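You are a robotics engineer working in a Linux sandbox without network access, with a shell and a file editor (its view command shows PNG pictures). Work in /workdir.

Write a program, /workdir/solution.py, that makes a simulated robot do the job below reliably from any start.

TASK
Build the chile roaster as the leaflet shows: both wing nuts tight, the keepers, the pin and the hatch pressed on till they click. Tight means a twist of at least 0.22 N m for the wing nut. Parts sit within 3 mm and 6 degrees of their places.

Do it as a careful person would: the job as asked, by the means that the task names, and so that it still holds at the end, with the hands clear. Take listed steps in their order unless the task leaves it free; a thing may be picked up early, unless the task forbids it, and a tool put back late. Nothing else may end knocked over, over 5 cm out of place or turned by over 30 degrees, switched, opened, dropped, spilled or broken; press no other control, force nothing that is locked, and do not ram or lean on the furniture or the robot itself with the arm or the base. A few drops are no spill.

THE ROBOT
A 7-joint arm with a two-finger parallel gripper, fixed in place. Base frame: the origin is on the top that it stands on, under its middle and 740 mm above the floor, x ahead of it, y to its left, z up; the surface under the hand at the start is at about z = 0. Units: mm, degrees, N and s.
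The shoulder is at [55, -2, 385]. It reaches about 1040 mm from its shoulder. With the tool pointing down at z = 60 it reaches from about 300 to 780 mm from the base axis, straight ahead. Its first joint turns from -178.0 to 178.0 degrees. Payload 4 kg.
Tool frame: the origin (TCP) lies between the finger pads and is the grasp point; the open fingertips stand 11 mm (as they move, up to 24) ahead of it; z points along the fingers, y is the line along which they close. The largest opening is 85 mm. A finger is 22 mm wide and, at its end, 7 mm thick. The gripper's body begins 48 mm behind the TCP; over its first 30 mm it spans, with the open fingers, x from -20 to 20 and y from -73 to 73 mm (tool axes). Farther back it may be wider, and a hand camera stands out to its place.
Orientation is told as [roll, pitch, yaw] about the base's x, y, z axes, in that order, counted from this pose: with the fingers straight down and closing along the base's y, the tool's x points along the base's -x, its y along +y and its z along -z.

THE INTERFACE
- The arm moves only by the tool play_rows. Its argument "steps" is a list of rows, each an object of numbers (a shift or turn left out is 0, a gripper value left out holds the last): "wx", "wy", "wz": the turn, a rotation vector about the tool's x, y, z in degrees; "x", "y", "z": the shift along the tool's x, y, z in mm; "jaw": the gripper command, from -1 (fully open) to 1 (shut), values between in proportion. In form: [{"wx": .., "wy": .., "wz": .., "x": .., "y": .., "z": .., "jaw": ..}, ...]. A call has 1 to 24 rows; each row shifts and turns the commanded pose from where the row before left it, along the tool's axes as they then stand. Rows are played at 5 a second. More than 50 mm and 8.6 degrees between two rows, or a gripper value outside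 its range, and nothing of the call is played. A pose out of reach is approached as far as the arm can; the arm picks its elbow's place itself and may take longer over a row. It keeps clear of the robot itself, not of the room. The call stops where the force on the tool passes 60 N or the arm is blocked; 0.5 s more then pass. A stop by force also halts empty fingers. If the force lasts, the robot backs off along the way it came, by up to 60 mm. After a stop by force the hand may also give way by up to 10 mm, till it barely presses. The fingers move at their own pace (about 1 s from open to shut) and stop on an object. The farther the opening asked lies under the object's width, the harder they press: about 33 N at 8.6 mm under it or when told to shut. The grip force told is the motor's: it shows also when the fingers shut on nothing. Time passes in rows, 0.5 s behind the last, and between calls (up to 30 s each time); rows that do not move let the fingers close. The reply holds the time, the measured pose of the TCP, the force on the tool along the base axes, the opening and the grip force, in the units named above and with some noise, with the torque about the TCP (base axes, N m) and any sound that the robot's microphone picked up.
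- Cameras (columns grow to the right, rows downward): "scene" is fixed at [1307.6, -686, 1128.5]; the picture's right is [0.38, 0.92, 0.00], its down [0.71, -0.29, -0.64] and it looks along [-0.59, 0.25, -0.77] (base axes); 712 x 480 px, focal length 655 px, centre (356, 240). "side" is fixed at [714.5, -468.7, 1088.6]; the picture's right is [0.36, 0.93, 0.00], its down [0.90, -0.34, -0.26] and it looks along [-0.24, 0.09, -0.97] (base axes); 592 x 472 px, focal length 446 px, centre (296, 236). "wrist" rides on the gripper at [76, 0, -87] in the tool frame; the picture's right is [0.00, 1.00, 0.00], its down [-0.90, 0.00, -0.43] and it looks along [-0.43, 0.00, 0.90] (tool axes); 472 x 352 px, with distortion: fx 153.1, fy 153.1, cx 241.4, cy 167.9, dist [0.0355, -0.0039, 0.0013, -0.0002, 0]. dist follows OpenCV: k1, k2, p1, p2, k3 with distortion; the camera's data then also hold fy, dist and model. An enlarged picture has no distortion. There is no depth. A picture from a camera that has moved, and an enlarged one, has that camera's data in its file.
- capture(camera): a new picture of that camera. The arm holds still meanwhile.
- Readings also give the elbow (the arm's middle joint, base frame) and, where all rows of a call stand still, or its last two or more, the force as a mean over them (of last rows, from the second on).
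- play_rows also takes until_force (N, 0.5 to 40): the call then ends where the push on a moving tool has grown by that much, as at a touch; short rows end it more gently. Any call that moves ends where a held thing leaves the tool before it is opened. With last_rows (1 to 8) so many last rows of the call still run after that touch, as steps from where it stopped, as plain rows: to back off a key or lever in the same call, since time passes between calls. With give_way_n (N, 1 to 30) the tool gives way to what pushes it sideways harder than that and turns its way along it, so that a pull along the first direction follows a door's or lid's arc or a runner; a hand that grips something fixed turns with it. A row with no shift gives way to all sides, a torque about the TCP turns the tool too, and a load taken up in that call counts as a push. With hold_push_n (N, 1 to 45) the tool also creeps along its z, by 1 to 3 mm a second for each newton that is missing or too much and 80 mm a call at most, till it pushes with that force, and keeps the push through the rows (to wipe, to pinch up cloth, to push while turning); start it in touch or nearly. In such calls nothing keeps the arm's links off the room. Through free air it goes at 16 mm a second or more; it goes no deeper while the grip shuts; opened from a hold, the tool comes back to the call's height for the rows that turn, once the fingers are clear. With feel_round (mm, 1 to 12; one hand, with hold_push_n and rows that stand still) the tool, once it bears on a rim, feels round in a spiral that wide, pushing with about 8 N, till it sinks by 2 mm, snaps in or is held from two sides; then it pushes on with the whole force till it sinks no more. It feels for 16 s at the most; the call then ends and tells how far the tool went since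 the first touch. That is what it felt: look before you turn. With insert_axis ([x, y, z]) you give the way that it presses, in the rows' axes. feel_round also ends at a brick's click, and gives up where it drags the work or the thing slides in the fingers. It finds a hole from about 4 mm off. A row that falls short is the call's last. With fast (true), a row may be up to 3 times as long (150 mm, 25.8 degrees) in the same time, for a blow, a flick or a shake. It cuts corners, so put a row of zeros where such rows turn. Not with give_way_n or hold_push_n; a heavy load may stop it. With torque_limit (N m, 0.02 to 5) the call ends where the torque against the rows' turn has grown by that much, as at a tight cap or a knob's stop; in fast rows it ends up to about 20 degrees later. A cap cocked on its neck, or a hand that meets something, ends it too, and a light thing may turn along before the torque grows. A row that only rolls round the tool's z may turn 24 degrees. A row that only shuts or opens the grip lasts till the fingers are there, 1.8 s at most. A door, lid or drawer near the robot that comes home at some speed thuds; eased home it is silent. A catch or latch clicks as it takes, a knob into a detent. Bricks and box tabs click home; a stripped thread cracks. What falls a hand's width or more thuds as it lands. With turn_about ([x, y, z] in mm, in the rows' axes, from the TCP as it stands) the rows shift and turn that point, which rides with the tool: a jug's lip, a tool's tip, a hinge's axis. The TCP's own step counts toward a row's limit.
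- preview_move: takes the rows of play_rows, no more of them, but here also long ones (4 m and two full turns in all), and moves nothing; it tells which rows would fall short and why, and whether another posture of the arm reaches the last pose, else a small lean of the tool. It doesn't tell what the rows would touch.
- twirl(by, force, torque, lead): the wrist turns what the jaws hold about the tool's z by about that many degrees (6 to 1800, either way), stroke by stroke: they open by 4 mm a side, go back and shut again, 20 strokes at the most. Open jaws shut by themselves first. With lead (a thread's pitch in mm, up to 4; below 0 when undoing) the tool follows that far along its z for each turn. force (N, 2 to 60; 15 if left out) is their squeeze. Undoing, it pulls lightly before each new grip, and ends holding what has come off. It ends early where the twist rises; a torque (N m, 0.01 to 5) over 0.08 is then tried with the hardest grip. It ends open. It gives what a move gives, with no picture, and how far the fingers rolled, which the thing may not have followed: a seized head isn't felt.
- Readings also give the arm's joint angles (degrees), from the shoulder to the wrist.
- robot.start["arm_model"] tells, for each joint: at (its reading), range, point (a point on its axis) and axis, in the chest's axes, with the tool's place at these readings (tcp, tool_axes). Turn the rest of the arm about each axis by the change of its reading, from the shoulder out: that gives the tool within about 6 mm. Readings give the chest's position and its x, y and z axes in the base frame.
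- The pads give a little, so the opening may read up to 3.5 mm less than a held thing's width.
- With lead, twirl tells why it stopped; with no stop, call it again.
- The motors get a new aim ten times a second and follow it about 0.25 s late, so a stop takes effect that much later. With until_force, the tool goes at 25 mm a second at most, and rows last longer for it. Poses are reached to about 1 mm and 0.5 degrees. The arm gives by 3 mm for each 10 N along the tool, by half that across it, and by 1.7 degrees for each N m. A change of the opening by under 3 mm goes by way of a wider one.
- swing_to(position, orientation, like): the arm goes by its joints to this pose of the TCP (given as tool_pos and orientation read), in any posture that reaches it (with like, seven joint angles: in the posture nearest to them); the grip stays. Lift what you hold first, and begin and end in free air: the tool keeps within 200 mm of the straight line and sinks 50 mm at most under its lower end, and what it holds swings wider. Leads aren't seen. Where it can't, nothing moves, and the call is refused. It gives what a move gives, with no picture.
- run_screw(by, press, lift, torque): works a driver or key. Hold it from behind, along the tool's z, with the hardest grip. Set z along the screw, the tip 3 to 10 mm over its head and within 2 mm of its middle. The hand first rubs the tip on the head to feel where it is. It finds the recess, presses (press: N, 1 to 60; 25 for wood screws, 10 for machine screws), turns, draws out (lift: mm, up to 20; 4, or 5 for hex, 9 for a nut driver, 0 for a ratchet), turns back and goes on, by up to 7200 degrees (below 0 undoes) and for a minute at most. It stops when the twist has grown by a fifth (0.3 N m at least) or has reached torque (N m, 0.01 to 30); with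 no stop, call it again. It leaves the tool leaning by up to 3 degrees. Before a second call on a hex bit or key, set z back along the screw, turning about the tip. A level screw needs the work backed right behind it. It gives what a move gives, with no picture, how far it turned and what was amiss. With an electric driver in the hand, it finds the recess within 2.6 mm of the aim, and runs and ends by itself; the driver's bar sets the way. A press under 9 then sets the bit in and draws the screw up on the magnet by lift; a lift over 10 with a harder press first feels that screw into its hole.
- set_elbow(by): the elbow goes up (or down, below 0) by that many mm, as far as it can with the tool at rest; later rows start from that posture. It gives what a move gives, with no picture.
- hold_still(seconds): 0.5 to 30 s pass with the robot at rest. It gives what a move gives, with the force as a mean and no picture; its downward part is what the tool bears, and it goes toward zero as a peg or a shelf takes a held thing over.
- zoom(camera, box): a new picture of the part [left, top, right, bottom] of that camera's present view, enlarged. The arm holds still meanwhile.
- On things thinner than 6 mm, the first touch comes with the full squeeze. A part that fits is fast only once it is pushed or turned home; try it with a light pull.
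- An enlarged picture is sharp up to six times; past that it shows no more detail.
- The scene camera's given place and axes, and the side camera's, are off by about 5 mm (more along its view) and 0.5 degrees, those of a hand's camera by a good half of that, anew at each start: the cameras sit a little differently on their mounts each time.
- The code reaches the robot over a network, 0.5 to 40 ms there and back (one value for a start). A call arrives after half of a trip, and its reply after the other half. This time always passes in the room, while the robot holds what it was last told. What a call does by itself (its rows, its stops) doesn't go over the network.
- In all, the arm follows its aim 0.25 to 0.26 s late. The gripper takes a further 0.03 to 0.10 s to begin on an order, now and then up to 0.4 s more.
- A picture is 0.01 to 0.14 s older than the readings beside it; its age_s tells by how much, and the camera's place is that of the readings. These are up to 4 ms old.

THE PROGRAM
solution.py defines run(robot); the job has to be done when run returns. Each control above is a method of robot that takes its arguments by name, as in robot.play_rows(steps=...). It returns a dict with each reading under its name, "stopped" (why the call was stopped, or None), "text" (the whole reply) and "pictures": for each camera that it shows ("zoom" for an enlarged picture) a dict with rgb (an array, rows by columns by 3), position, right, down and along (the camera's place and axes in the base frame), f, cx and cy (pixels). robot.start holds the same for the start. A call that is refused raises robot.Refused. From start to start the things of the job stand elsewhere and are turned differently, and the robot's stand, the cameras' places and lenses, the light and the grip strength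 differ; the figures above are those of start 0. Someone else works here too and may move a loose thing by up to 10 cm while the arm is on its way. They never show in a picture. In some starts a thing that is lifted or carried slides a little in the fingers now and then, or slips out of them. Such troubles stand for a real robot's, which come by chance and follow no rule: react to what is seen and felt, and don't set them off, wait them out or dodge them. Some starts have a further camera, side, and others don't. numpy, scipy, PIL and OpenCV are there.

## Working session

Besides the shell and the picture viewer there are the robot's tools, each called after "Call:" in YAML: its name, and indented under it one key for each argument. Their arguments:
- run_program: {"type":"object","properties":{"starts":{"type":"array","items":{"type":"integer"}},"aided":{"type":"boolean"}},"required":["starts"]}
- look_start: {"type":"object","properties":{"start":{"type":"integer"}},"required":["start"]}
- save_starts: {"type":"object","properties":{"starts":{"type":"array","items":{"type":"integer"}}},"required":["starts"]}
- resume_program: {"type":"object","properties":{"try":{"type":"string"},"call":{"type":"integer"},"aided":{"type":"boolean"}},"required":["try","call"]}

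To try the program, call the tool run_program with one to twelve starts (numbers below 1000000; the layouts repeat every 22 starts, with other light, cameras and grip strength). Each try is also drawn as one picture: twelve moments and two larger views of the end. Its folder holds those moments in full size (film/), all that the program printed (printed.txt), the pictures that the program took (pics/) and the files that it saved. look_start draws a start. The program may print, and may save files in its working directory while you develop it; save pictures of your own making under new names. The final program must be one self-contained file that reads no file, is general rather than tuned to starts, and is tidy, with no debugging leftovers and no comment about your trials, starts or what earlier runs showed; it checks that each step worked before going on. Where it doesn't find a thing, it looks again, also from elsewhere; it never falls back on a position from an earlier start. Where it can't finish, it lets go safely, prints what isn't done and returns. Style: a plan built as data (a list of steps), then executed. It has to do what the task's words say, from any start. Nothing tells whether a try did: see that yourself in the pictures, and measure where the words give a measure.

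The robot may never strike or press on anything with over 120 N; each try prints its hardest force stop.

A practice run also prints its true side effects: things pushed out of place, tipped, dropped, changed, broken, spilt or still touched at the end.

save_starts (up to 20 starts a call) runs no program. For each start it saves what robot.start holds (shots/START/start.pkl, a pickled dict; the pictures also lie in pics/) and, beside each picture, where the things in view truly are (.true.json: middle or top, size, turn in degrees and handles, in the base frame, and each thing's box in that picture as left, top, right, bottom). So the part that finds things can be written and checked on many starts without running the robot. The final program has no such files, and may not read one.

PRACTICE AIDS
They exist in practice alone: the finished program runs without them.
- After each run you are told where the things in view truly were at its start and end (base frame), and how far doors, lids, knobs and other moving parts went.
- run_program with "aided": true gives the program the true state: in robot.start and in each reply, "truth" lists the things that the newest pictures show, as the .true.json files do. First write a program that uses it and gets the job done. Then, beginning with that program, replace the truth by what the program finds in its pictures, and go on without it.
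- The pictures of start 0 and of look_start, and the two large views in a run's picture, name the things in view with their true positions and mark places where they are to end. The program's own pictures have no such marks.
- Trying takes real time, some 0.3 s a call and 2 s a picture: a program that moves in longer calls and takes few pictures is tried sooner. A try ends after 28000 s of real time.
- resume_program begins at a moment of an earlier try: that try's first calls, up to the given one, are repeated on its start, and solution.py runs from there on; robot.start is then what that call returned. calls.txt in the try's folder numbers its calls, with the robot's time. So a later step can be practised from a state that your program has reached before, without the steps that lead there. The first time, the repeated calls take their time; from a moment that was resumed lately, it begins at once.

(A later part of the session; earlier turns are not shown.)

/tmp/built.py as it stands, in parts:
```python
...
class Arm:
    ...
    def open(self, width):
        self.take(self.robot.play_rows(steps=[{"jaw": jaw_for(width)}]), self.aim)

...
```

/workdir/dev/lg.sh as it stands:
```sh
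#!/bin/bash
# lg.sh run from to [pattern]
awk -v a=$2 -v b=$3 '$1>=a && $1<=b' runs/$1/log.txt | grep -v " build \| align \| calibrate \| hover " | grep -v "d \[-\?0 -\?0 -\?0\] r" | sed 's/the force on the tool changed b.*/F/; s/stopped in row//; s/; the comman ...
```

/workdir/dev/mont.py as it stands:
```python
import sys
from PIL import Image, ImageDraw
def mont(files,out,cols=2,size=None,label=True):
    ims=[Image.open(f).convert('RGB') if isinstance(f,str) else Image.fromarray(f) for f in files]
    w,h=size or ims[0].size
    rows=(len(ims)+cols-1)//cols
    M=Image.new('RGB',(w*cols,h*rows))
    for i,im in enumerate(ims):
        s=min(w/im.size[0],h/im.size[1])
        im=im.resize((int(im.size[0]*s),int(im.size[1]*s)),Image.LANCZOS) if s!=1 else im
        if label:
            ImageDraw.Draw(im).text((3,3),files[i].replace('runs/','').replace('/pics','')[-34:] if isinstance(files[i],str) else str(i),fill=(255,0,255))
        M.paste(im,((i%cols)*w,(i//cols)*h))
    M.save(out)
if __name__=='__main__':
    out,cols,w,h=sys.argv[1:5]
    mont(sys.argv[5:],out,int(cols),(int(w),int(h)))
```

Call:
run_program:
  starts: [135,137,139,141,143,145,148,168]

```text
start 135: the program ran to its end; ended at 1278 s after 795 calls; force stops 0; side effects: none; picture: runs/044_start135/film.png
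truly, at the start (base frame, mm): roaster base middle [445.0, 370.0, 19.0], turned 176.0 degrees; roaster upright middle [205.0, 427.0, 56.0], turned -117.0 degrees; roaster upright middle [778.0, 337.0, 56.0], turned 58.0 degrees; flame spreader middle [667.0, 268.0, 8.0], turned 81.0 degrees; mesh drum middle [118.0, 262.0, 46.0], turned 179.0 degrees; crank middle [36.0, 483.0, 35.0], turned -68.0 degrees; wing nut middle [553.0, 205.0, 11.0], turned 108.0 degrees; axle keeper middle [544.0, 480.0, 9.0], turned -96.0 degrees; wing nut middle [327.0, 484.0, 11.0], turned 43.0 degrees; axle keeper middle [405.0, 181.0, 9.0], turned 64.0 degrees; drum hatch middle [772.0, 80.0, 15.0], turned 173.0 degrees; linch pin middle [220.0, 501.0, 19.0], turned -158.0 degrees; crank holder middle [95.0, 390.0, 46.0], turned 180.0 degrees
truly, at the end (base frame, mm): roaster base middle [453.0, 385.0, 19.0], turned -178.0 degrees; roaster upright middle [571.0, 389.0, 70.0], turned 2.0 degrees; roaster upright middle [335.0, 382.0, 70.0], turned -178.0 degrees; flame spreader middle [647.0, 332.0, 8.0], turned 81.0 degrees; mesh drum middle [118.0, 262.0, 46.0], turned 179.0 degrees; crank middle [36.0, 483.0, 35.0], turned -68.0 degrees; wing nut middle [579.0, 389.0, 30.0], turned -34.0 degrees; axle keeper middle [544.0, 480.0, 9.0], turned -96.0 degrees; wing nut middle [548.0, 178.0, 7.0], turned 41.0 degrees; axle keeper middle [405.0, 181.0, 9.0], turned 64.0 degrees; drum hatch middle [772.0, 80.0, 15.0], turned 173.0 degrees; linch pin middle [220.0, 501.0, 19.0], turned -158.0 degrees; chile roaster leaflet middle [443.0, 2.0, 133.0], turned 179.0 degrees
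right wing nut: a move was stopped (stopped in row 9: the held thing left the tool; the commanded pose is now the measured one)
right wing nut: the nut isn't where it was
right wing nut: the nut isn't where it was
right wing nut: the fingers missed the nut
right wing nut: the fingers missed the nut
right wing nut: the fingers missed the nut
right wing nut: the fingers missed the nut
right wing nut: the fingers missed the nut
Not done: right wing nut, tightening the right wing nut, flame spreader, drum, left keeper, right keeper, crank, setting the crank true, linch pin, hatch, making sure of the clicks, turning the hatch uppermost, making sure of the clicks once more, leaving the holder where it stood

start 137: the program ran to its end; ended at 1471 s after 889 calls; force stops 0; side effects: none; picture: runs/044_start137/film.png
truly, at the start (base frame, mm): roaster base middle [390.0, 385.0, 19.0], turned 180.0 degrees; roaster upright middle [417.0, 247.0, 56.0], turned -76.0 degrees; roaster upright middle [573.0, 502.0, 56.0], turned 85.0 degrees; flame spreader middle [766.0, 372.0, 8.0], turned -32.0 degrees; mesh drum middle [70.0, 271.0, 46.0], turned -171.0 degrees; crank middle [-19.0, 502.0, 35.0], turned -67.0 degrees; wing nut middle [325.0, 278.0, 11.0], turned 60.0 degrees; axle keeper middle [161.0, 433.0, 9.0], turned -26.0 degrees; wing nut middle [656.0, 305.0, 11.0], turned 102.0 degrees; axle keeper middle [630.0, 400.0, 9.0], turned -61.0 degrees; drum hatch middle [549.0, 235.0, 15.0], turned -73.0 degrees; linch pin middle [381.0, 468.0, 7.0], turned 23.0 degrees; crank holder middle [45.0, 440.0, 46.0], turned 180.0 degrees
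truly, at the end (base frame, mm): roaster base middle [389.0, 386.0, 19.0], turned -177.0 degrees; roaster upright middle [272.0, 379.0, 70.0], turned -177.0 degrees; roaster upright middle [506.0, 394.0, 70.0], turned 4.0 degrees; flame spreader middle [389.0, 387.0, 22.0], turned 3.0 degrees; mesh drum middle [372.0, 385.0, 110.0], turned -177.0 degrees; crank middle [254.0, 377.0, 84.0], turned -177.0 degrees; wing nut middle [263.0, 379.0, 30.0], turned 158.0 degrees; axle keeper middle [297.0, 381.0, 129.0], turned -177.0 degrees; wing nut middle [515.0, 394.0, 30.0], turned -23.0 degrees; axle keeper middle [482.0, 392.0, 129.0], turned 3.0 degrees; drum hatch middle [390.0, 387.0, 166.0], turned 4.0 degrees; linch pin middle [261.0, 378.0, 119.0], turned -110.0 degrees; crank holder middle [45.0, 440.0, 46.0], turned 180.0 degrees; chile roaster leaflet middle [457.0, 40.0, 133.0], turned -175.0 degrees
left wing nut: the fingers missed the nut
The roaster is built.

start 139: the program ran to its end; ended at 1580 s after 983 calls; force stops 0; side effects: none; picture: runs/044_start139/film.png
truly, at the start (base frame, mm): roaster base middle [513.0, -39.0, 19.0], turned 135.0 degrees; roaster upright middle [487.0, 209.0, 56.0], turned 9.0 degrees; roaster upright middle [665.0, -29.0, 56.0], turned -133.0 degrees; flame spreader middle [613.0, -318.0, 8.0], turned -130.0 degrees; mesh drum middle [208.0, 106.0, 46.0], turned 126.0 degrees; crank middle [423.0, 208.0, 10.0], turned -69.0 degrees; wing nut middle [617.0, 59.0, 11.0], turned -52.0 degrees; axle keeper middle [324.0, -51.0, 9.0], turned -119.0 degrees; wing nut middle [361.0, -143.0, 11.0], turned -170.0 degrees; axle keeper middle [829.0, -240.0, 9.0], turned 43.0 degrees; drum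 hatch middle [471.0, -202.0, 15.0], turned 49.0 degrees; linch pin middle [366.0, 292.0, 19.0], turned 83.0 degrees; crank holder middle [313.0, 206.0, 46.0], turned 159.0 degrees
truly, at the end (base frame, mm): roaster base middle [513.0, -27.0, 19.0], turned 141.0 degrees; roaster upright middle [604.0, -101.0, 70.0], turned -39.0 degrees; roaster upright middle [422.0, 47.0, 70.0], turned 141.0 degrees; flame spreader middle [513.0, -26.0, 22.0], turned 141.0 degrees; mesh drum middle [499.0, -16.0, 110.0], turned 141.0 degrees; crank middle [407.0, 58.0, 84.0], turned 140.0 degrees; wing nut middle [611.0, -106.0, 30.0], turned 108.0 degrees; axle keeper middle [585.0, -85.0, 129.0], turned -39.0 degrees; wing nut middle [415.0, 53.0, 30.0], turned 110.0 degrees; axle keeper middle [441.0, 31.0, 129.0], turned 141.0 degrees; drum hatch middle [514.0, -26.0, 166.0], turned -39.0 degrees; linch pin middle [413.0, 54.0, 119.0], turned 104.0 degrees; crank holder middle [313.0, 206.0, 46.0], turned 159.0 degrees; chile roaster leaflet middle [309.0, -288.0, 133.0], turned 135.0 degrees
right wing nut: the fingers missed the nut
The roaster is built.

start 141: the program ran to its end; ended at 1889 s after 1269 calls; force stops 0; side effects: none; picture: runs/044_start141/film.png
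truly, at the start (base frame, mm): roaster base middle [180.0, 513.0, 19.0], turned -135.0 degrees; roaster upright middle [-7.0, 364.0, 56.0], turned 102.0 degrees; roaster upright middle [389.0, 841.0, 56.0], turned 129.0 degrees; flame spreader middle [464.0, 690.0, 8.0], turned 89.0 degrees; mesh drum middle [200.0, 335.0, 46.0], turned -136.0 degrees; crank middle [-170.0, 259.0, 35.0], turned 90.0 degrees; wing nut middle [331.0, 655.0, 11.0], turned -70.0 degrees; axle keeper middle [111.0, 601.0, 9.0], turned 58.0 degrees; wing nut middle [-80.0, 476.0, 11.0], turned 163.0 degrees; axle keeper middle [300.0, 463.0, 9.0], turned -130.0 degrees; drum hatch middle [387.0, 514.0, 15.0], turned -134.0 degrees; linch pin middle [-96.0, 218.0, 19.0], turned -91.0 degrees; chile roaster leaflet middle [422.0, 258.0, 133.0], turned -142.0 degrees; crank holder middle [-103.0, 308.0, 46.0], turned -135.0 degrees
truly, at the end (base frame, mm): roaster base middle [186.0, 498.0, 19.0], turned -128.0 degrees; roaster upright middle [259.0, 591.0, 70.0], turned 52.0 degrees; roaster upright middle [113.0, 406.0, 70.0], turned -128.0 degrees; flame spreader middle [187.0, 499.0, 22.0], turned -128.0 degrees; mesh drum middle [-35.0, 531.0, 46.0], turned -82.0 degrees; crank middle [1.0, 413.0, 31.0], turned -82.0 degrees; wing nut middle [264.0, 597.0, 30.0], turned -162.0 degrees; axle keeper middle [244.0, 572.0, 129.0], turned -129.0 degrees; wing nut middle [108.0, 400.0, 30.0], turned 23.0 degrees; axle keeper middle [36.0, 467.0, 8.0], turned -101.0 degrees; drum hatch middle [387.0, 514.0, 15.0], turned -134.0 degrees; linch pin middle [-30.0, 419.0, 52.0], turned -114.0 degrees; chile roaster leaflet middle [422.0, 258.0, 133.0], turned -142.0 degrees; crank holder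 middle [-103.0, 308.0, 46.0], turned -135.0 degrees
drum: the drum isn't where it was
linch pin: the pin doesn't sit right
linch pin: the pin isn't seen well in the fingers
linch pin: the pin isn't where it was
linch pin: the drum isn't seen in its forks
linch pin: the drum isn't seen in its forks
linch pin: the drum isn't seen in its forks
linch pin: the drum isn't seen in its forks
linch pin: the drum isn't seen in its forks
Not done: linch pin, hatch, making sure of the clicks, turning the hatch uppermost, making sure of the clicks once more, leaving the holder where it stood

start 143: the program ran to its end; ended at 2033 s after 1305 calls; force stops 0; side effects: none; picture: runs/044_start143/film.png
truly, at the start (base frame, mm): roaster base middle [386.0, 365.0, 19.0], turned 178.0 degrees; roaster upright middle [167.0, 344.0, 56.0], turned -27.0 degrees; roaster upright middle [757.0, 352.0, 56.0], turned -76.0 degrees; flame spreader middle [611.0, 226.0, 8.0], turned -16.0 degrees; mesh drum middle [252.0, 199.0, 46.0], turned 5.0 degrees; crank middle [52.0, 507.0, 10.0], turned -86.0 degrees; wing nut middle [54.0, 490.0, 11.0], turned -157.0 degrees; axle keeper middle [147.0, 489.0, 9.0], turned 106.0 degrees; wing nut middle [590.0, 441.0, 11.0], turned 94.0 degrees; axle keeper middle [415.0, 226.0, 9.0], turned -28.0 degrees; drum hatch middle [742.0, 183.0, 15.0], turned 97.0 degrees; linch pin middle [-55.0, 358.0, 19.0], turned 142.0 degrees; crank holder middle [45.0, 390.0, 46.0], turned 180.0 degrees
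truly, at the end (base frame, mm): roaster base middle [394.0, 388.0, 19.0], turned -180.0 degrees; roaster upright middle [511.0, 389.0, 70.0], turned 0.0 degrees; roaster upright middle [276.0, 388.0, 70.0], turned -180.0 degrees; flame spreader middle [394.0, 389.0, 22.0], turned 0.0 degrees; mesh drum middle [376.0, 388.0, 110.0], turned -180.0 degrees; crank middle [257.0, 388.0, 84.0], turned -180.0 degrees; wing nut middle [268.0, 388.0, 30.0], turned 151.0 degrees; axle keeper middle [301.0, 389.0, 129.0], turned 0.0 degrees; wing nut middle [520.0, 389.0, 30.0], turned 151.0 degrees; axle keeper middle [486.0, 389.0, 129.0], turned -180.0 degrees; drum hatch middle [393.0, 390.0, 166.0], turned -179.0 degrees; linch pin middle [264.0, 388.0, 119.0], turned -17.0 degrees; crank holder middle [45.0, 390.0, 46.0], turned 180.0 degrees; chile roaster leaflet middle [424.0, 15.0, 133.0], turned -179.0 degrees
right wing nut: the fingers missed the nut
right wing nut: the fingers missed the nut
right wing nut: the fingers missed the nut
right wing nut: the fingers missed the nut
right wing nut: the fingers missed the nut
right wing nut: the fingers missed the nut
right wing nut: the fingers missed the nut
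hatch: the fingers missed the hatch
The roaster is built.

start 145: the program crashed; ended at 2526 s after 1257 calls; force stops 0; side effects: none; picture: runs/044_start145/film.png
truly, at the start (base frame, mm): roaster base middle [513.0, -39.0, 19.0], turned 135.0 degrees; roaster upright middle [304.0, 352.0, 56.0], turned 87.0 degrees; roaster upright middle [674.0, -196.0, 56.0], turned -24.0 degrees; flame spreader middle [775.0, -249.0, 8.0], turned 40.0 degrees; mesh drum middle [220.0, 109.0, 46.0], turned 117.0 degrees; crank middle [468.0, 274.0, 23.0], turned 94.0 degrees; wing nut middle [593.0, 90.0, 11.0], turned 9.0 degrees; axle keeper middle [363.0, 282.0, 9.0], turned 172.0 degrees; wing nut middle [580.0, -289.0, 11.0], turned 32.0 degrees; axle keeper middle [534.0, -240.0, 9.0], turned 17.0 degrees; drum hatch middle [671.0, -400.0, 15.0], turned 161.0 degrees; linch pin middle [519.0, 106.0, 19.0], turned -120.0 degrees; chile roaster leaflet middle [353.0, -364.0, 133.0], turned 132.0 degrees
truly, at the end (base frame, mm): roaster base middle [515.0, -50.0, 19.0], turned 137.0 degrees; roaster upright middle [602.0, -129.0, 70.0], turned -42.0 degrees; roaster upright middle [429.0, 30.0, 70.0], turned 138.0 degrees; flame spreader middle [516.0, -50.0, 22.0], turned -43.0 degrees; mesh drum middle [502.0, -38.0, 110.0], turned 137.0 degrees; crank middle [541.0, -278.0, 29.0], turned 0.0 degrees; wing nut middle [608.0, -135.0, 30.0], turned -76.0 degrees; axle keeper middle [447.0, 13.0, 129.0], turned -42.0 degrees; wing nut middle [423.0, 36.0, 30.0], turned 107.0 degrees; axle keeper middle [584.0, -112.0, 129.0], turned -42.0 degrees; drum hatch middle [671.0, -400.0, 15.0], turned 161.0 degrees; linch pin middle [519.0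, 106.0, 19.0], turned -120.0 degrees; chile roaster leaflet middle [353.0, -364.0, 133.0], turned 132.0 degrees
flame spreader: the fingers missed the spreader
drum: the drum doesn't sit right
drum: the drum doesn't sit right
crank: no grip leads the crank to its place
crank: no grip leads the crank to its place
crank: no grip leads the crank to its place
time

start 148: the program ran to its end; ended at 2015 s after 1367 calls; force stops 0; side effects: none; picture: runs/044_start148/film.png
truly, at the start (base frame, mm): roaster base middle [501.0, 385.0, 19.0], turned -180.0 degrees; roaster upright middle [253.0, 491.0, 56.0], turned 88.0 degrees; roaster upright middle [583.0, 253.0, 56.0], turned -116.0 degrees; flame spreader middle [722.0, 284.0, 8.0], turned 85.0 degrees; mesh drum middle [199.0, 263.0, 46.0], turned -176.0 degrees; crank middle [164.0, 492.0, 19.0], turned -64.0 degrees; wing nut middle [371.0, 277.0, 11.0], turned 172.0 degrees; axle keeper middle [384.0, 498.0, 9.0], turned 74.0 degrees; wing nut middle [661.0, 529.0, 11.0], turned 17.0 degrees; axle keeper middle [469.0, 515.0, 9.0], turned 57.0 degrees; drum hatch middle [798.0, 454.0, 15.0], turned -43.0 degrees; linch pin middle [38.0, 380.0, 19.0], turned -121.0 degrees; chile roaster leaflet middle [486.0, 28.0, 133.0], turned 174.0 degrees
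truly, at the end (base frame, mm): roaster base middle [474.0, 376.0, 19.0], turned 177.0 degrees; roaster upright middle [357.0, 381.0, 70.0], turned 177.0 degrees; roaster upright middle [592.0, 369.0, 70.0], turned -3.0 degrees; flame spreader middle [475.0, 376.0, 22.0], turned 177.0 degrees; mesh drum middle [456.0, 376.0, 110.0], turned 177.0 degrees; crank middle [337.0, 382.0, 84.0], turned 178.0 degrees; wing nut middle [600.0, 369.0, 30.0], turned -31.0 degrees; axle keeper middle [382.0, 380.0, 129.0], turned 177.0 degrees; wing nut middle [349.0, 382.0, 30.0], turned -30.0 degrees; axle keeper middle [567.0, 371.0, 129.0], turned -3.0 degrees; drum hatch middle [474.0, 375.0, 166.0], turned -3.0 degrees; linch pin middle [345.0, 381.0, 119.0], turned -83.0 degrees; chile roaster leaflet middle [486.0, 28.0, 133.0], turned 174.0 degrees; crank holder middle [132.0, 487.0, 46.0], turned -145.0 degrees
right wing nut: the fingers missed the nut
hatch: the hatch isn't where it was
The roaster is built.

start 168: the program ran to its end; ended at 1610 s after 1011 calls; force stops 0; side effects: none; picture: runs/044_start168/film.png
truly, at the start (base frame, mm): roaster base middle [440.0, 385.0, 19.0], turned 180.0 degrees; roaster upright middle [175.0, 494.0, 56.0], turned 145.0 degrees; roaster upright middle [701.0, 397.0, 56.0], turned -54.0 degrees; flame spreader middle [826.0, 362.0, 8.0], turned 110.0 degrees; mesh drum middle [153.0, 267.0, 46.0], turned 178.0 degrees; crank middle [10.0, 373.0, 35.0], turned -27.0 degrees; wing nut middle [348.0, 515.0, 11.0], turned 92.0 degrees; axle keeper middle [295.0, 512.0, 9.0], turned -51.0 degrees; wing nut middle [407.0, 508.0, 11.0], turned -162.0 degrees; axle keeper middle [452.0, 249.0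, 9.0], turned -82.0 degrees; drum hatch middle [600.0, 230.0, 15.0], turned -158.0 degrees; linch pin middle [79.0, 504.0, 19.0], turned -177.0 degrees; crank holder middle [65.0, 425.0, 46.0], turned 177.0 degrees
truly, at the end (base frame, mm): roaster base middle [428.0, 386.0, 19.0], turned -180.0 degrees; roaster upright middle [546.0, 387.0, 70.0], turned 0.0 degrees; roaster upright middle [310.0, 386.0, 70.0], turned -180.0 degrees; flame spreader middle [428.0, 387.0, 22.0], turned 0.0 degrees; mesh drum middle [411.0, 386.0, 110.0], turned -180.0 degrees; crank middle [292.0, 384.0, 84.0], turned 180.0 degrees; wing nut middle [302.0, 386.0, 30.0], turned 152.0 degrees; axle keeper middle [521.0, 386.0, 129.0], turned -180.0 degrees; wing nut middle [554.0, 387.0, 30.0], turned 161.0 degrees; axle keeper middle [335.0, 386.0, 129.0], turned 0.0 degrees; drum hatch middle [429.0, 389.0, 165.0], turned 0.0 degrees; linch pin middle [300.0, 386.0, 119.0], turned 133.0 degrees; chile roaster leaflet middle [364.0, 67.0, 133.0], turned -179.0 degrees; crank holder middle [65.0, 425.0, 46.0], turned 177.0 degrees
right wing nut: the fingers missed the nut
flame spreader: the fingers missed the spreader
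flame spreader: no grip leads the spreader to its place
The roaster is built.
```

```bash
cd /workdir; dev/lg.sh 044_start135 690 1278 | grep -v "fit.* d \[-\?0 -\?0 -\?0\]" | grep -v "  way" | cut -c1-150 | head -120
```

```text
694 stroke 41 88.47 36 to 45.86 w 13.8 [-0.5 0.1 0.5] q3 5.3  15: the torque grew by the amount a
696    42.86 -0.04 13.5 [0.93 0.81 -0.21]
697    39.86 0.07 13.5 [1.16 0.05 -2.81]
698    36.86 0.14 14 [1.51 0.25 -2.97]
701   rest (0.09 0.09 0.1 0)
701 twist 0.11
705 fit68 nut d [0.01 -0.04 0.02] r [0 0 -8.4] sup 0.96 150 
705 nut at -5.94 0.07 total 2092.14 drag 0.71
705 tightness 0.11 0.11 94.42
711 stroke 31 -5.94 -36 to -9.89 w 14.1 [1.8 -0.1 -0.7] q3 -4  7: the torque grew by the amount as
712    -12.89 0.04 14.1 [1.05 -3.45 0.18]
713    -15.89 0.18 14.1 [2.06 -2.61 0.16]
714    -18.89 0.15 14.1 [0.86 -2.9 0.29]
716    -21.89 0.24 14.1 [0.92 -3.58 0.86]
717    -24.89 0.26 14.1 [1.31 -3.12 0.39]
718    -27.89 0.31 14.4 [1.37 -2.87 0.81]
719    -30.89 0.35 14.4 [2.03 -2.87 0.24]
720    -33.89 0.27 14.4 [1.51 -3.02 0.97]
723   rest (0.29 0.3 0.18 0.22)
723 twist 0.31
727 fit70 nut d [0.01 -0.05 -0.12] r [0 0 -5.4] sup 0.99 149 
727 nut at -29.29 0 total 2110.08 drag 0.28
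727 tightness 0.31 0.31 23.34
733 stroke 33 -29.29 -52 to -31.39 w 14.1 [0.9 -1.4 1.9] q3 -9.3  7: the torque grew by the amount as
734    -34.39 0.22 14.1 [-1.14 -1.49 0.31]
736    -37.39 0.38 14.4 [-0.39 -0.92 0.1]
737    -40.39 0.48 14.4 [-1.51 -1.91 0.08]
740   rest (0.39 0.3 0.29 0.32)
740 twist 0.39
744 fit72 nut d [0.07 0.06 -0.14] r [0 0 -5.82] sup 0.98 157 
744 nut at -36.22 0 total 2111.19 drag 0.51
744 tightness 0.39 0.39 6.93
744 CHECKPOINT right wing nut 743.6 cpu 120 rss 324
744 route nut 2.1 lean 0.02 0.03 14 10 True
754 fit73 nut d [-0.1 0.54 0] r [-0 0.02 -0.51] sup 0.98 168 
759 gripped 15 14 [0.47 0.44 0.77] [0.07 -0.06 0.16]
769 fit75 nut d [0.14 -0.23 -0.53] r [-0.28 1.84 -0.62] sup 0.98 150 
772 SETBACK right wing nut a move was stopped ( 9: the held thing left the tool
774 fit77 nut d [-1.18 2.99 -0.53] r [2.49 0.72 26.42] sup 0.45 183 18
778 fit78 nut d [-6.79 13.32 -10.08] r [-31.01 110.72 109.45] sup 0.93 655 3
787 spot spreader 0.82 [648.4 332.33 8.07] [-0 0 1]
787 CHECKPOINT right wing nut 786.9 cpu 139 rss 324
787 rescue nut 33.32 2.38 15
807 fit88 nut d [-0.42 -0.55 -0.36] r [0.21 -0.84 0.28] sup 0.97 350 
812 gripped 34.2 33.32 [0.67 -1.06 -0.13] [0.14 0.18 0.1]
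829 pushed 2.5 (-1.24 [0.08 0.47 0]) [0.6 0.5 0] 34.2  F
833 fit89 nut d [2.29 0.36 -0.01] r [-0.01 0 -0.82] sup 0.86 175 
833 rescue nut 36.32 1.72 0
852 fit90 nut d [0.62 0.16 0] r [0 0.01 -5.37] sup 0.86 159 
857 gripped 36 36.32 [-0.5 -0.45 -0.19] [-0.01 0.07 0.41]
863 pushed 2.5 (-0.51 [0.65 0.54 0]) [0.5 -0.4 0.4] 24.8  F
868 fit91 nut d [-0.58 -1.76 -0] r [0 -0 0] sup 0 158 
868 fit92 nut d [1.25 -2.62 -0.01] r [0.07 -0.01 0.31] sup 0.01 498 
868 SETBACK right wing nut the nut isn't where it was
876 spot nut 0.69 [531.02 140.61 7.28] [0.31 -0.95 -0.02]
876 CHECKPOINT right wing nut 875.7 cpu 160 rss 332
876 rescue nut 32.98 2.03 15
892 fit102 nut d [-0.12 0.38 -0.01] r [-0.01 0 0.87] sup 0.95 151 
897 gripped 33.2 32.98 [-0.17 0.99 -1.81] [0.1 0.06 -0.05]
919 pushed 2.5 (0.1 [0.51 0.83 0]) [-0.3 0.4 0.9] 33  F
923 fit103 nut d [0.49 -0.61 -0.01] r [0 -0 -0.58] sup 0.97 151 
923 rescue nut 32.44 2.19 0
940 fit104 nut d [0.59 0.27 0] r [-0.01 0.03 -1.28] sup 0.91 162 
945 gripped 31.5 32.44 [0.7 -0.47 0.43] [-0.18 -0.19 0.23]
951 pushed 2.5 (0.18 [1.17 0.87 0]) [0.3 -0.1 -1] 21.7 None
955 fit105 nut d [0.9 1.64 0] r [-0 -0 -4.94] sup 0.33 160 
955 fit106 nut d [0.72 0.89 0.08] r [-0.08 -0.54 -2.08] sup 0.27 441 
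955 SETBACK right wing nut the nut isn't where it was
964 spot nut 0.61 [548.33 182.11 7.26] [0.31 -0.95 -0.02]
964 spot nut 0.61 [548.33 182.11 7.26] [0.31 -0.95 -0.02]
975 closer nut 0.65 [548.33 182.44 7.29] [0.31 -0.95 -0.02]
975 CHECKPOINT right wing nut 975 cpu 181 rss 332
975 rescue nut 32.51 2.19 0
984 fit116 nut d [0.52 -0.07 0] r [0.02 0.01 -0.12] sup 0.91 163 
990 gripped 32.2 32.51 [0.31 0.04 -1.94] [-0.08 -0.19 0.32]
997 pushed 2.5 (0.13 [-0.43 0.55 0]) [0.2 0.6 0] 32.2  F
1000 fit117 nut d [0.28 -0.17 0] r [-0.01 0.03 -0.21] sup 0.86 163 
1000 rescue nut 32.41 2.25 0
1016 fit118 nut d [-0.74 0.06 -0.02] r [0.01 -0 1.86] sup 0.89 169 
1021 gripped 33.1 32.41 [-0.09 0.41 -0.13] [-0.31 -0.2 0.35]
1027 pushed 2.5 (0.09 [0.69 0.5 0]) [-0.6 0.1 -0.1] 33.1  F
1031 fit119 nut d [-0 -0.19 -0.02] r [0.01 -0 0.5] sup 0.87 169 
1031 rescue nut 32.49 2.15 0
1037 fit120 nut d [0.2 -0.19 -0.02] r [0.01 0 -0.03] sup 0.94 163 
1042 gripped 10.3 32.49 [0.87 0.62 0.07] [-0.02 -0.21 0.4]
1046 SETBACK right wing nut the fingers missed the nut
1054 spot nut 0.68 [559.51 188.25 7.28] [-0.31 -0.95 -0.02]
1054 CHECKPOINT right wing nut 1053.7 cpu 202 rss 332
1054 rescue nut 32.92 1.94 0
1070 fit130 nut d [-0.94 0.74 -0.01] r [-0 0.01 -1.61] sup 0.94 161 
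1075 gripped 12.6 32.92 [0.75 -0.26 -0.3] [0.16 -0.06 0.19]
1078 SETBACK right wing nut the fingers missed the nut
1086 spot nut 0.72 [550.55 176.38 7.27] [-0.31 -0.95 -0.02]
1086 CHECKPOINT right wing nut 1086 cpu 215 rss 332
1086 rescue nut 32.67 1.88 0
1112 fit140 nut d [-0.67 -0.31 -0] r [0.02 -0.02 -1.54] sup 0.93 162 
1118 gripped 10.7 32.67 [0.01 -0.37 0.32] [0.02 0.22 0.3]
1121 SETBACK right wing nut the fingers missed the nut
1129 spot nut 0.6 [538.38 166.29 7.28] [0.31 -0.95 -0.02]
1129 spot nut 0.6 [538.38 166.29 7.28] [0.31 -0.95 -0.02]
1142 closer nut 0.71 [538.36 165.97 7.3] [0.31 -0.95 -0.02]
1142 CHECKPOINT right wing nut 1141.8 cpu 233 rss 332
1142 rescue nut 32.51 2.25 0
1163 fit150 nut d [-0.67 0.46 -0.02] r [0.01 0 1.32] sup 0.88 169 
1169 gripped 32.8 32.51 [0.27 0.27 0.09] [-0.25 -0.24 0.57]
1175 pushed 2.5 (0.1 [-0.34 -0.27 0]) [0 0.5 1] 32.8  F
1179 fit151 nut d [-0.01 -0.4 -0.02] r [0.01 -0 0.24] sup 0.86 169 
1179 rescue nut 32.37 2.25 0
1195 fit152 nut d [0.69 0.27 0] r [-0.01 0.02 -2.14] sup 0.87 164 
1201 gripped 32.3 32.37 [0.08 -0.74 -0.24] [0.23 -0.16 0.42]
1207 pushed 2.5 (0.14 [1.53 0.31 0]) [0.6 0.6 1.2] 32.3  F
1211 fit153 nut d [0.02 0.63 0] r [-0 0.02 1.03] sup 0.86 167 
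1211 rescue nut 32.52 2.08 0
1228 fit154 nut d [-0.83 -0.23 -0.02] r [0.01 0 1.73] sup 0.92 165 
1233 gripped 10.3 32.52 [-0.84 0.28 -0.01] [0.06 -0.27 0.28]
1236 SETBACK right wing nut the fingers missed the nut
1245 spot nut 0.71 [560.82 188.22 7.27] [-0.31 -0.95 -0.02]
1245 CHECKPOINT right wing nut 1244.7 cpu 258 rss 332
1245 rescue nut 32.7 1.88 0
1263 fit164 nut d [-1.09 0.44 -0.01] r [-0 0 -1.79] sup 0.97 163 
```

```bash
cd /workdir; L(){ dev/lg.sh $1 $2 $3 | grep -v "fit.* d \[-\?0 -\?0 -\?0\]" | grep -v "  way" | cut -c1-150; }; grep -n "SETBACK" runs/044_start143/log.txt | head -3; L 044_start143 700 1150 | grep -v "stroke\|nut at\|   " | head -70
```

```text
233:687 SETBACK right wing nut the fingers missed the nut
250:720 SETBACK right wing nut the fingers missed the nut
267:755 SETBACK right wing nut the fingers missed the nut
707 closer nut 0.66 [53.47 491.62 11] [-0 0 1]
707 CHECKPOINT right wing nut 706.7 cpu 122 rss 334
707 route nut 5.39 lean 14.99 15.06 14 22 True
712 fit79 nut d [-0.2 0.34 0.01] r [-0.01 -0.01 0.68] sup 0.97 152 
717 gripped 3.9 14 [0.25 -1.48 -2.06] [0.24 0.07 1.95]
720 SETBACK right wing nut the fingers missed the nut
729 spot nut 0.41 [52.98 492.16 10.99] [-0 0 1]
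729 spot nut 0.41 [52.98 492.16 10.99] [-0 0 1]
740 closer nut 0.64 [52.24 493.46 10.99] [-0 0 1]
740 CHECKPOINT right wing nut 740.1 cpu 135 rss 334
740 route nut 10.35 lean 44.99 45.06 14 10 True
747 fit89 nut d [0.61 1.3 0] r [0.01 0.01 -1.13] sup 0.99 136 
752 gripped 3.9 14 [-1.52 -0.7 -1.53] [0.73 -0.22 1.98]
755 SETBACK right wing nut the fingers missed the nut
764 spot crank 0.78 [48.24 508.61 10.12] [0 -1 0.04]
764 spot nut 0.41 [49.33 494.43 11] [-0 -0 1]
764 spot nut 0.41 [49.33 494.43 11] [-0 -0 1]
778 closer nut 0.67 [49.23 494.88 11] [-0 0 1]
778 CHECKPOINT right wing nut 778 cpu 150 rss 334
778 route nut 5.73 lean 14.99 15.06 14 10 True
793 fit99 nut d [-0.62 -0.37 -0] r [0 -0.01 0.99] sup 0.98 147 
798 gripped 4.3 14 [0.27 0.04 -2.35] [0.35 -0.64 3.63]
801 SETBACK right wing nut the fingers missed the nut
809 spot nut 0.57 [48.56 494.84 10.99] [-0 0 1]
809 spot nut 0.57 [48.56 494.84 10.99] [-0 0 1]
821 closer nut 0.71 [48.4 494.57 10.98] [0 0 1]
821 CHECKPOINT right wing nut 821.4 cpu 163 rss 334
821 route nut 7.01 lean 15.01 15.06 14 10 True
836 fit109 nut d [0.12 1.22 0.01] r [-0 -0.01 -1.16] sup 0.95 129 
842 gripped 4.2 14 [0.53 -1.67 -2.17] [0.72 0.16 2.42]
845 SETBACK right wing nut the fingers missed the nut
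853 spot nut 0.54 [47.68 497.35 11] [-0 0 1]
853 spot nut 0.54 [47.68 497.35 11] [-0 0 1]
866 closer nut 0.6 [47.38 497.48 11] [-0 0 1]
866 CHECKPOINT right wing nut 865.8 cpu 177 rss 334
866 route nut 22.02 lean 30 30 14 10 False
872 fit119 nut d [0.11 0.9 0.01] r [0 -0 -0.81] sup 0.97 129 
877 gripped 4 14 [0.07 -0.19 -2.28] [0.38 0.16 1.93]
880 SETBACK right wing nut the fingers missed the nut
888 spot crank 0.74 [45.3 509.31 10.11] [0 -1 0.04]
888 spot nut 0.56 [45.72 497.79 11] [-0 0 1]
888 spot nut 0.56 [45.72 497.79 11] [-0 0 1]
901 closer nut 0.68 [45.56 497.69 11] [-0 -0 1]
901 CHECKPOINT right wing nut 900.8 cpu 191 rss 334
901 route nut 7.05 lean 15 15.06 14 10 True
915 fit129 nut d [-0.92 -0.39 -0] r [0.01 -0.01 1.32] sup 0.96 146 
920 gripped 4.2 14 [-0.4 0.86 -2.42] [0.21 -0.06 2.33]
924 SETBACK right wing nut the fingers missed the nut
931 spot nut 0.42 [44.4 498.69 10.99] [0 0 1]
931 spot nut 0.42 [44.4 498.69 10.99] [0 0 1]
943 closer nut 0.7 [44.81 498.29 10.98] [0 0 1]
943 CHECKPOINT right wing nut 943 cpu 204 rss 334
943 rescue nut 13.87 1.6 0
954 fit139 nut d [-0.63 0.1 -0] r [-0 0.02 0.18] sup 0.98 180 
960 gripped 13.6 13.87 [-0.31 -0.12 -1.56] [-0.06 -0.17 -0.02]
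978 pushed 2.5 (0.08 [-0.1 0.41 0]) [0.1 0.6 -1.1] 13.6  F
981 fit140 nut d [0.05 0.69 0] r [-0.02 -0.02 0.23] sup 0.97 178 
981 route nut 1.16 lean 0.03 0.07 14 22 True
984 fit141 nut d [-0.13 0.44 0] r [-0 -0.01 -0.23] sup 0.99 136 
989 gripped 14.8 14 [0.19 0.54 0.99] [-0.05 0.08 -0.19]
1006 fit143 nut d [0.41 0.1 -0.73] r [0.35 0.13 0.6] sup 0.97 129 
1009 over (11.96 [0.33 0.68 0])
1011 pushed 4 (6.46 [-0.02 0.67 0]) [0.3 -0.2 -0.2] 14.8 F
1014 pushed 3 (0.76 [-0.52 0.06 -0]) [-0.9 0.4 0.7] 14.8 F
1019 fit145 nut d [0.09 -0.04 0.03] r [-0.28 1.38 0.42] sup 0.96 199 
1019 sits 0.5 1.41 ()
1019 CHECKPOINT tightening the right wing nut 1019.3 cpu 212 rss 334
1021 fit147 nut d [-0.09 0.01 -0.38] r [0 0 0.19] sup 0.95 136 
1037 fit149 nut d [-0.12 0.09 -0.58] r [-0 0 0.83] sup 0.98 168 
1059 twist 0.13
```

```bash
cd /workdir; L(){ dev/lg.sh $1 $2 $3 | grep -v "fit.* d \[-\?0 -\?0 -\?0\]" | grep -v "  way" | cut -c1-150; }; grep -n "CHECKPOINT linch" runs/044_start141/log.txt | head -3; L 044_start141 1500 1800 | head -100
```

```text
524:1614 CHECKPOINT linch pin 1614.1 cpu 212 rss 322
551:1674 CHECKPOINT linch pin 1674.1 cpu 226 rss 322
602:1833 CHECKPOINT linch pin 1833.1 cpu 306 rss 333
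1503 fit155 keeper d [-0.14 0.37 0.24] r [-0.86 0.45 -0.02] sup 0.98 327 
1503 sits 0.47 0.97 (snap)
1503 CHECKPOINT right keeper 1503 cpu 195 rss 322
1503 route keeper 5.09 lean 0.01 0.09 15.2 10 True
1511 fit156 keeper d [-0.36 -0.65 -0.01] r [0 -0 0.87] sup 1 108 
1516 gripped 15.9 15.2 [0.15 -0.57 -0.03] [-0.41 -0.11 0.24]
1531 fit158 keeper d [-2.14 -0.46 0.58] r [-1.15 -0.18 -0.64] sup 0.94 196 
1534 over (15.3 [0.39 -0.11 0])
1537 HEARD heard: snap
1537 pushed 4 (-0.41 [0.44 0.04 0]) [-0.8 0.3 -2.7] 15.9 F
1542 fit160 keeper d [-0.01 -0.12 -0.13] r [-0.39 -0.33 -0.49] sup 1 147 
1542 sits 0.31 0.51 (snap)
1542 CHECKPOINT crank 1541.7 cpu 199 rss 322
1543 fit162 drum d [0.38 0.02 -0.01] r [14.35 0 0.07] sup 0.97 917 4
1543 route crank 5.18 lean 29.96 33.05 22.2 22 True
1554 fit163 crank d [-0.06 1.46 0.01] r [0.04 -0.01 -0.14] sup 0.97 118 
1560 gripped 21.8 22.2 [0.82 0.03 -0.55] [0.09 0.3 0.32]
1578 fit165 crank d [0.39 0.42 -1.47] r [-0.98 0.02 -0.7] sup 0.85 163 14
1583 over (37.81 [-0.16 0.12 0.54])
1586 pushed 2.5 (33.12 [-0.07 0.05 -0.57]) [0.7 1.2 -0.8] 21.8 F
1587   load [0 -0.07 0.15] [0 -0.2 -0.43]
1588 pushed 2.5 (31.91 [-0.4 0.32 -0.44]) [0.5 -0.4 0.1] 21.8 F
1589   load [0 -0.28 0.81] [0 0.47 -0.5]
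1590 pushed 2.5 (32.19 [0.5 -0.39 -0.23]) [0.2 -0.4 -0.3] 21.8 F
1592   load [0 -0.04 0.84] [0 0.39 -0.48]
1598 pushed 2.5 (0.49 [-0.53 0.41 1.48]) [-0.4 0.2 -0.9] 21.8 None
1600   load [0 -0.05 0.08] [0 -0.24 1.49]
1600 slid (0.78 [-0.48 0.37 1.38])
1606 fit167 drum d [-1.41 0.31 0.04] r [-13.45 0 -0.03] sup 0.92 901 5
1612 fit169 crank d [-1.15 -1.07 -0.04] r [3.72 -2.61 0.31] sup 0.91 199 
1612 sits 1.33 4.54 ()
1612 CHECKPOINT setting the crank true 1612.1 cpu 210 rss 322
1614 fit171 drum d [-0.04 0.09 0.05] r [0.14 0.01 -0.02] sup 0.89 914 
1614 fit172 crank d [1.7 0.24 -1.94] r [-1.07 3.93 0.14] sup 0.97 60 
1614 true [3.41 0.65 -0.27] [-1.07 3.93 0.14] 1.05 0.97 60
1614 CHECKPOINT linch pin 1614.1 cpu 212 rss 322
1617 fit174 drum d [0.05 -0.19 0.06] r [-0.05 0.01 0.01] sup 0.9 982 
1617 route pin 6.22 lean 15.03 14.21 14 22 True
1629 fit175 pin d [-1.42 0.82 -0.01] r [-0.01 -0.03 0.04] sup 0.95 80 
1634 gripped 14 14 [-0.28 0.49 -0.27] [0.07 0.04 0.29]
1648 fit177 pin d [1.57 -0.6 -0.54] r [1.54 0.69 0.3] sup 0.95 211 
1652 over (18.51 [-0.21 -0.32 -0])
1654 pushed 4 (6.92 [0.49 0.16 0.01]) [-0.6 1 0.5] 14 F
1662 HEARD heard: snap
1662 felt (-0.26 [3.73 -0.88 0.06]) [-1.55 -1.37 7.03]  5: it sank and bears again, or is held from two sides
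1664 HEARD heard: pop
1667 fit179 drum d [0.02 -0.19 0.05] r [-0.55 0.01 0.11] sup 0.94 978 
1670 fit181 pin d [0.65 -0.87 1.98] r [-1.54 0.15 0.26] sup 0.97 159 
1670 sits 2.12 1.54 (snap pop)
1670 SETBACK linch pin the pin doesn't sit right
1674 CHECKPOINT linch pin 1674.1 cpu 226 rss 322
1679 fit186 drum d [-0.03 -0.23 0.06] r [-0.14 -0 0.07] sup 0.91 992 
1679 route pin 1.19 lean 1.74 0.32 14 22 True
1685 fit187 pin d [-0.43 0.74 0.09] r [-0.88 -0.21 0.38] sup 0.82 120 
1690 gripped 13.6 14 [0.41 0.32 0.7] [-0.22 0.28 -0.03]
1693 fit189 pin d [-12.63 -0.22 -0.34] r [0.46 -56.12 0.18] sup 0.78 65 14
1693 SETBACK linch pin the pin isn't seen well in the fingers
1706 pushed 2.5 (29.72 [-0.5 0.56 0]) [-0.1 0.7 -0.6] 13.6 F
1710 fit190 pin d [4.28 -4.22 0] r [0 0 0.66] sup 0.32 50 
1710 fit191 pin d [2.46 -2.6 0.42] r [2.01 1.02 0.11] sup 0.32 161 
1710 SETBACK linch pin the pin isn't where it was
1716 spot pin 0.33 [56.29 452.72 13.56] [-0.89 -0.39 0.22]
1716 spot pin 0.33 [56.29 452.72 13.56] [-0.89 -0.39 0.22]
1729 closer pin 0.33 [55.34 450.39 6.83] [-1 0 0]
1729 spot pin 0.45 [-41.35 414.72 51.4] [0.16 0.16 0.98]
1734 closer pin 0.45 [-36.35 413.3 47.48] [-0.33 -0.15 0.93]
1734 spot pin 0.28 [15.42 477.88 9.3] [-0.9 -0.02 0.44]
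1750 spot pin 0.31 [59.66 459.52 12.35] [-0.83 0.19 0.53]
1750 spot pin 0.31 [59.66 459.52 12.35] [-0.83 0.19 0.53]
1764 closer pin 0.35 [55.09 450.43 7.45] [-1 -0.05 0.01]
1764 spot pin 0.35 [-42.13 417.73 47.67] [0.02 -0.26 0.97]
1771 closer pin 0.45 [-39.58 416.05 46.79] [-0.01 -0.07 1]
1771 spot pin 0.31 [21.27 488.1 109.02] [-0.05 -0.03 1]
1777 closer pin 0.29 [26.89 468.54 102.23] [0.01 0.34 0.94]
1787 spot pin 0.44 [-41.2 415.74 46.31] [0.07 -0.09 0.99]
1787 spot pin 0.44 [-41.2 415.74 46.31] [0.07 -0.09 0.99]
```

```bash
cd /workdir; awk '$1>=1684 && $1<=1711' runs/044_start141/log.txt | cut -c1-150; cd runs/044_start141; python ../../dev/mont.py /tmp/m.jpg 1 1416 352 fit172.jpg fit177.jpg fit181.jpg fit189.jpg; python -c "
from PIL import Image; print(Image.open('/tmp/m.jpg').size, Image.open('fit172.jpg').size)"
```

```text
1685 fit187 pin d [-0.43 0.74 0.09] r [-0.88 -0.21 0.38] sup 0.82 120 
1690 gripped 13.6 14 [0.41 0.32 0.7] [-0.22 0.28 -0.03]
1692 hover (1 0.92 0.83)
1693 fit188 build d [-0.97 -0.05 0] r [0 -0 -0.04] sup 0.71 134 2
1693 fit189 pin d [-12.63 -0.22 -0.34] r [0.46 -56.12 0.18] sup 0.78 65 14
1693 SETBACK linch pin the pin isn't seen well in the fingers
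1698   way 135 2 2 [62 31 -27 113 21 41 -49] [82 35 -31 106 25 46 54]
1706 pushed 2.5 (29.72 [-0.5 0.56 0]) [-0.1 0.7 -0.6] 13.6 the force on the tool changed by
1710 fit190 pin d [4.28 -4.22 0] r [0 0 0.66] sup 0.32 50 
1710 fit191 pin d [2.46 -2.6 0.42] r [2.01 1.02 0.11] sup 0.32 161 
1710 SETBACK linch pin the pin isn't where it was
(1416, 1408) (1416, 352)
```

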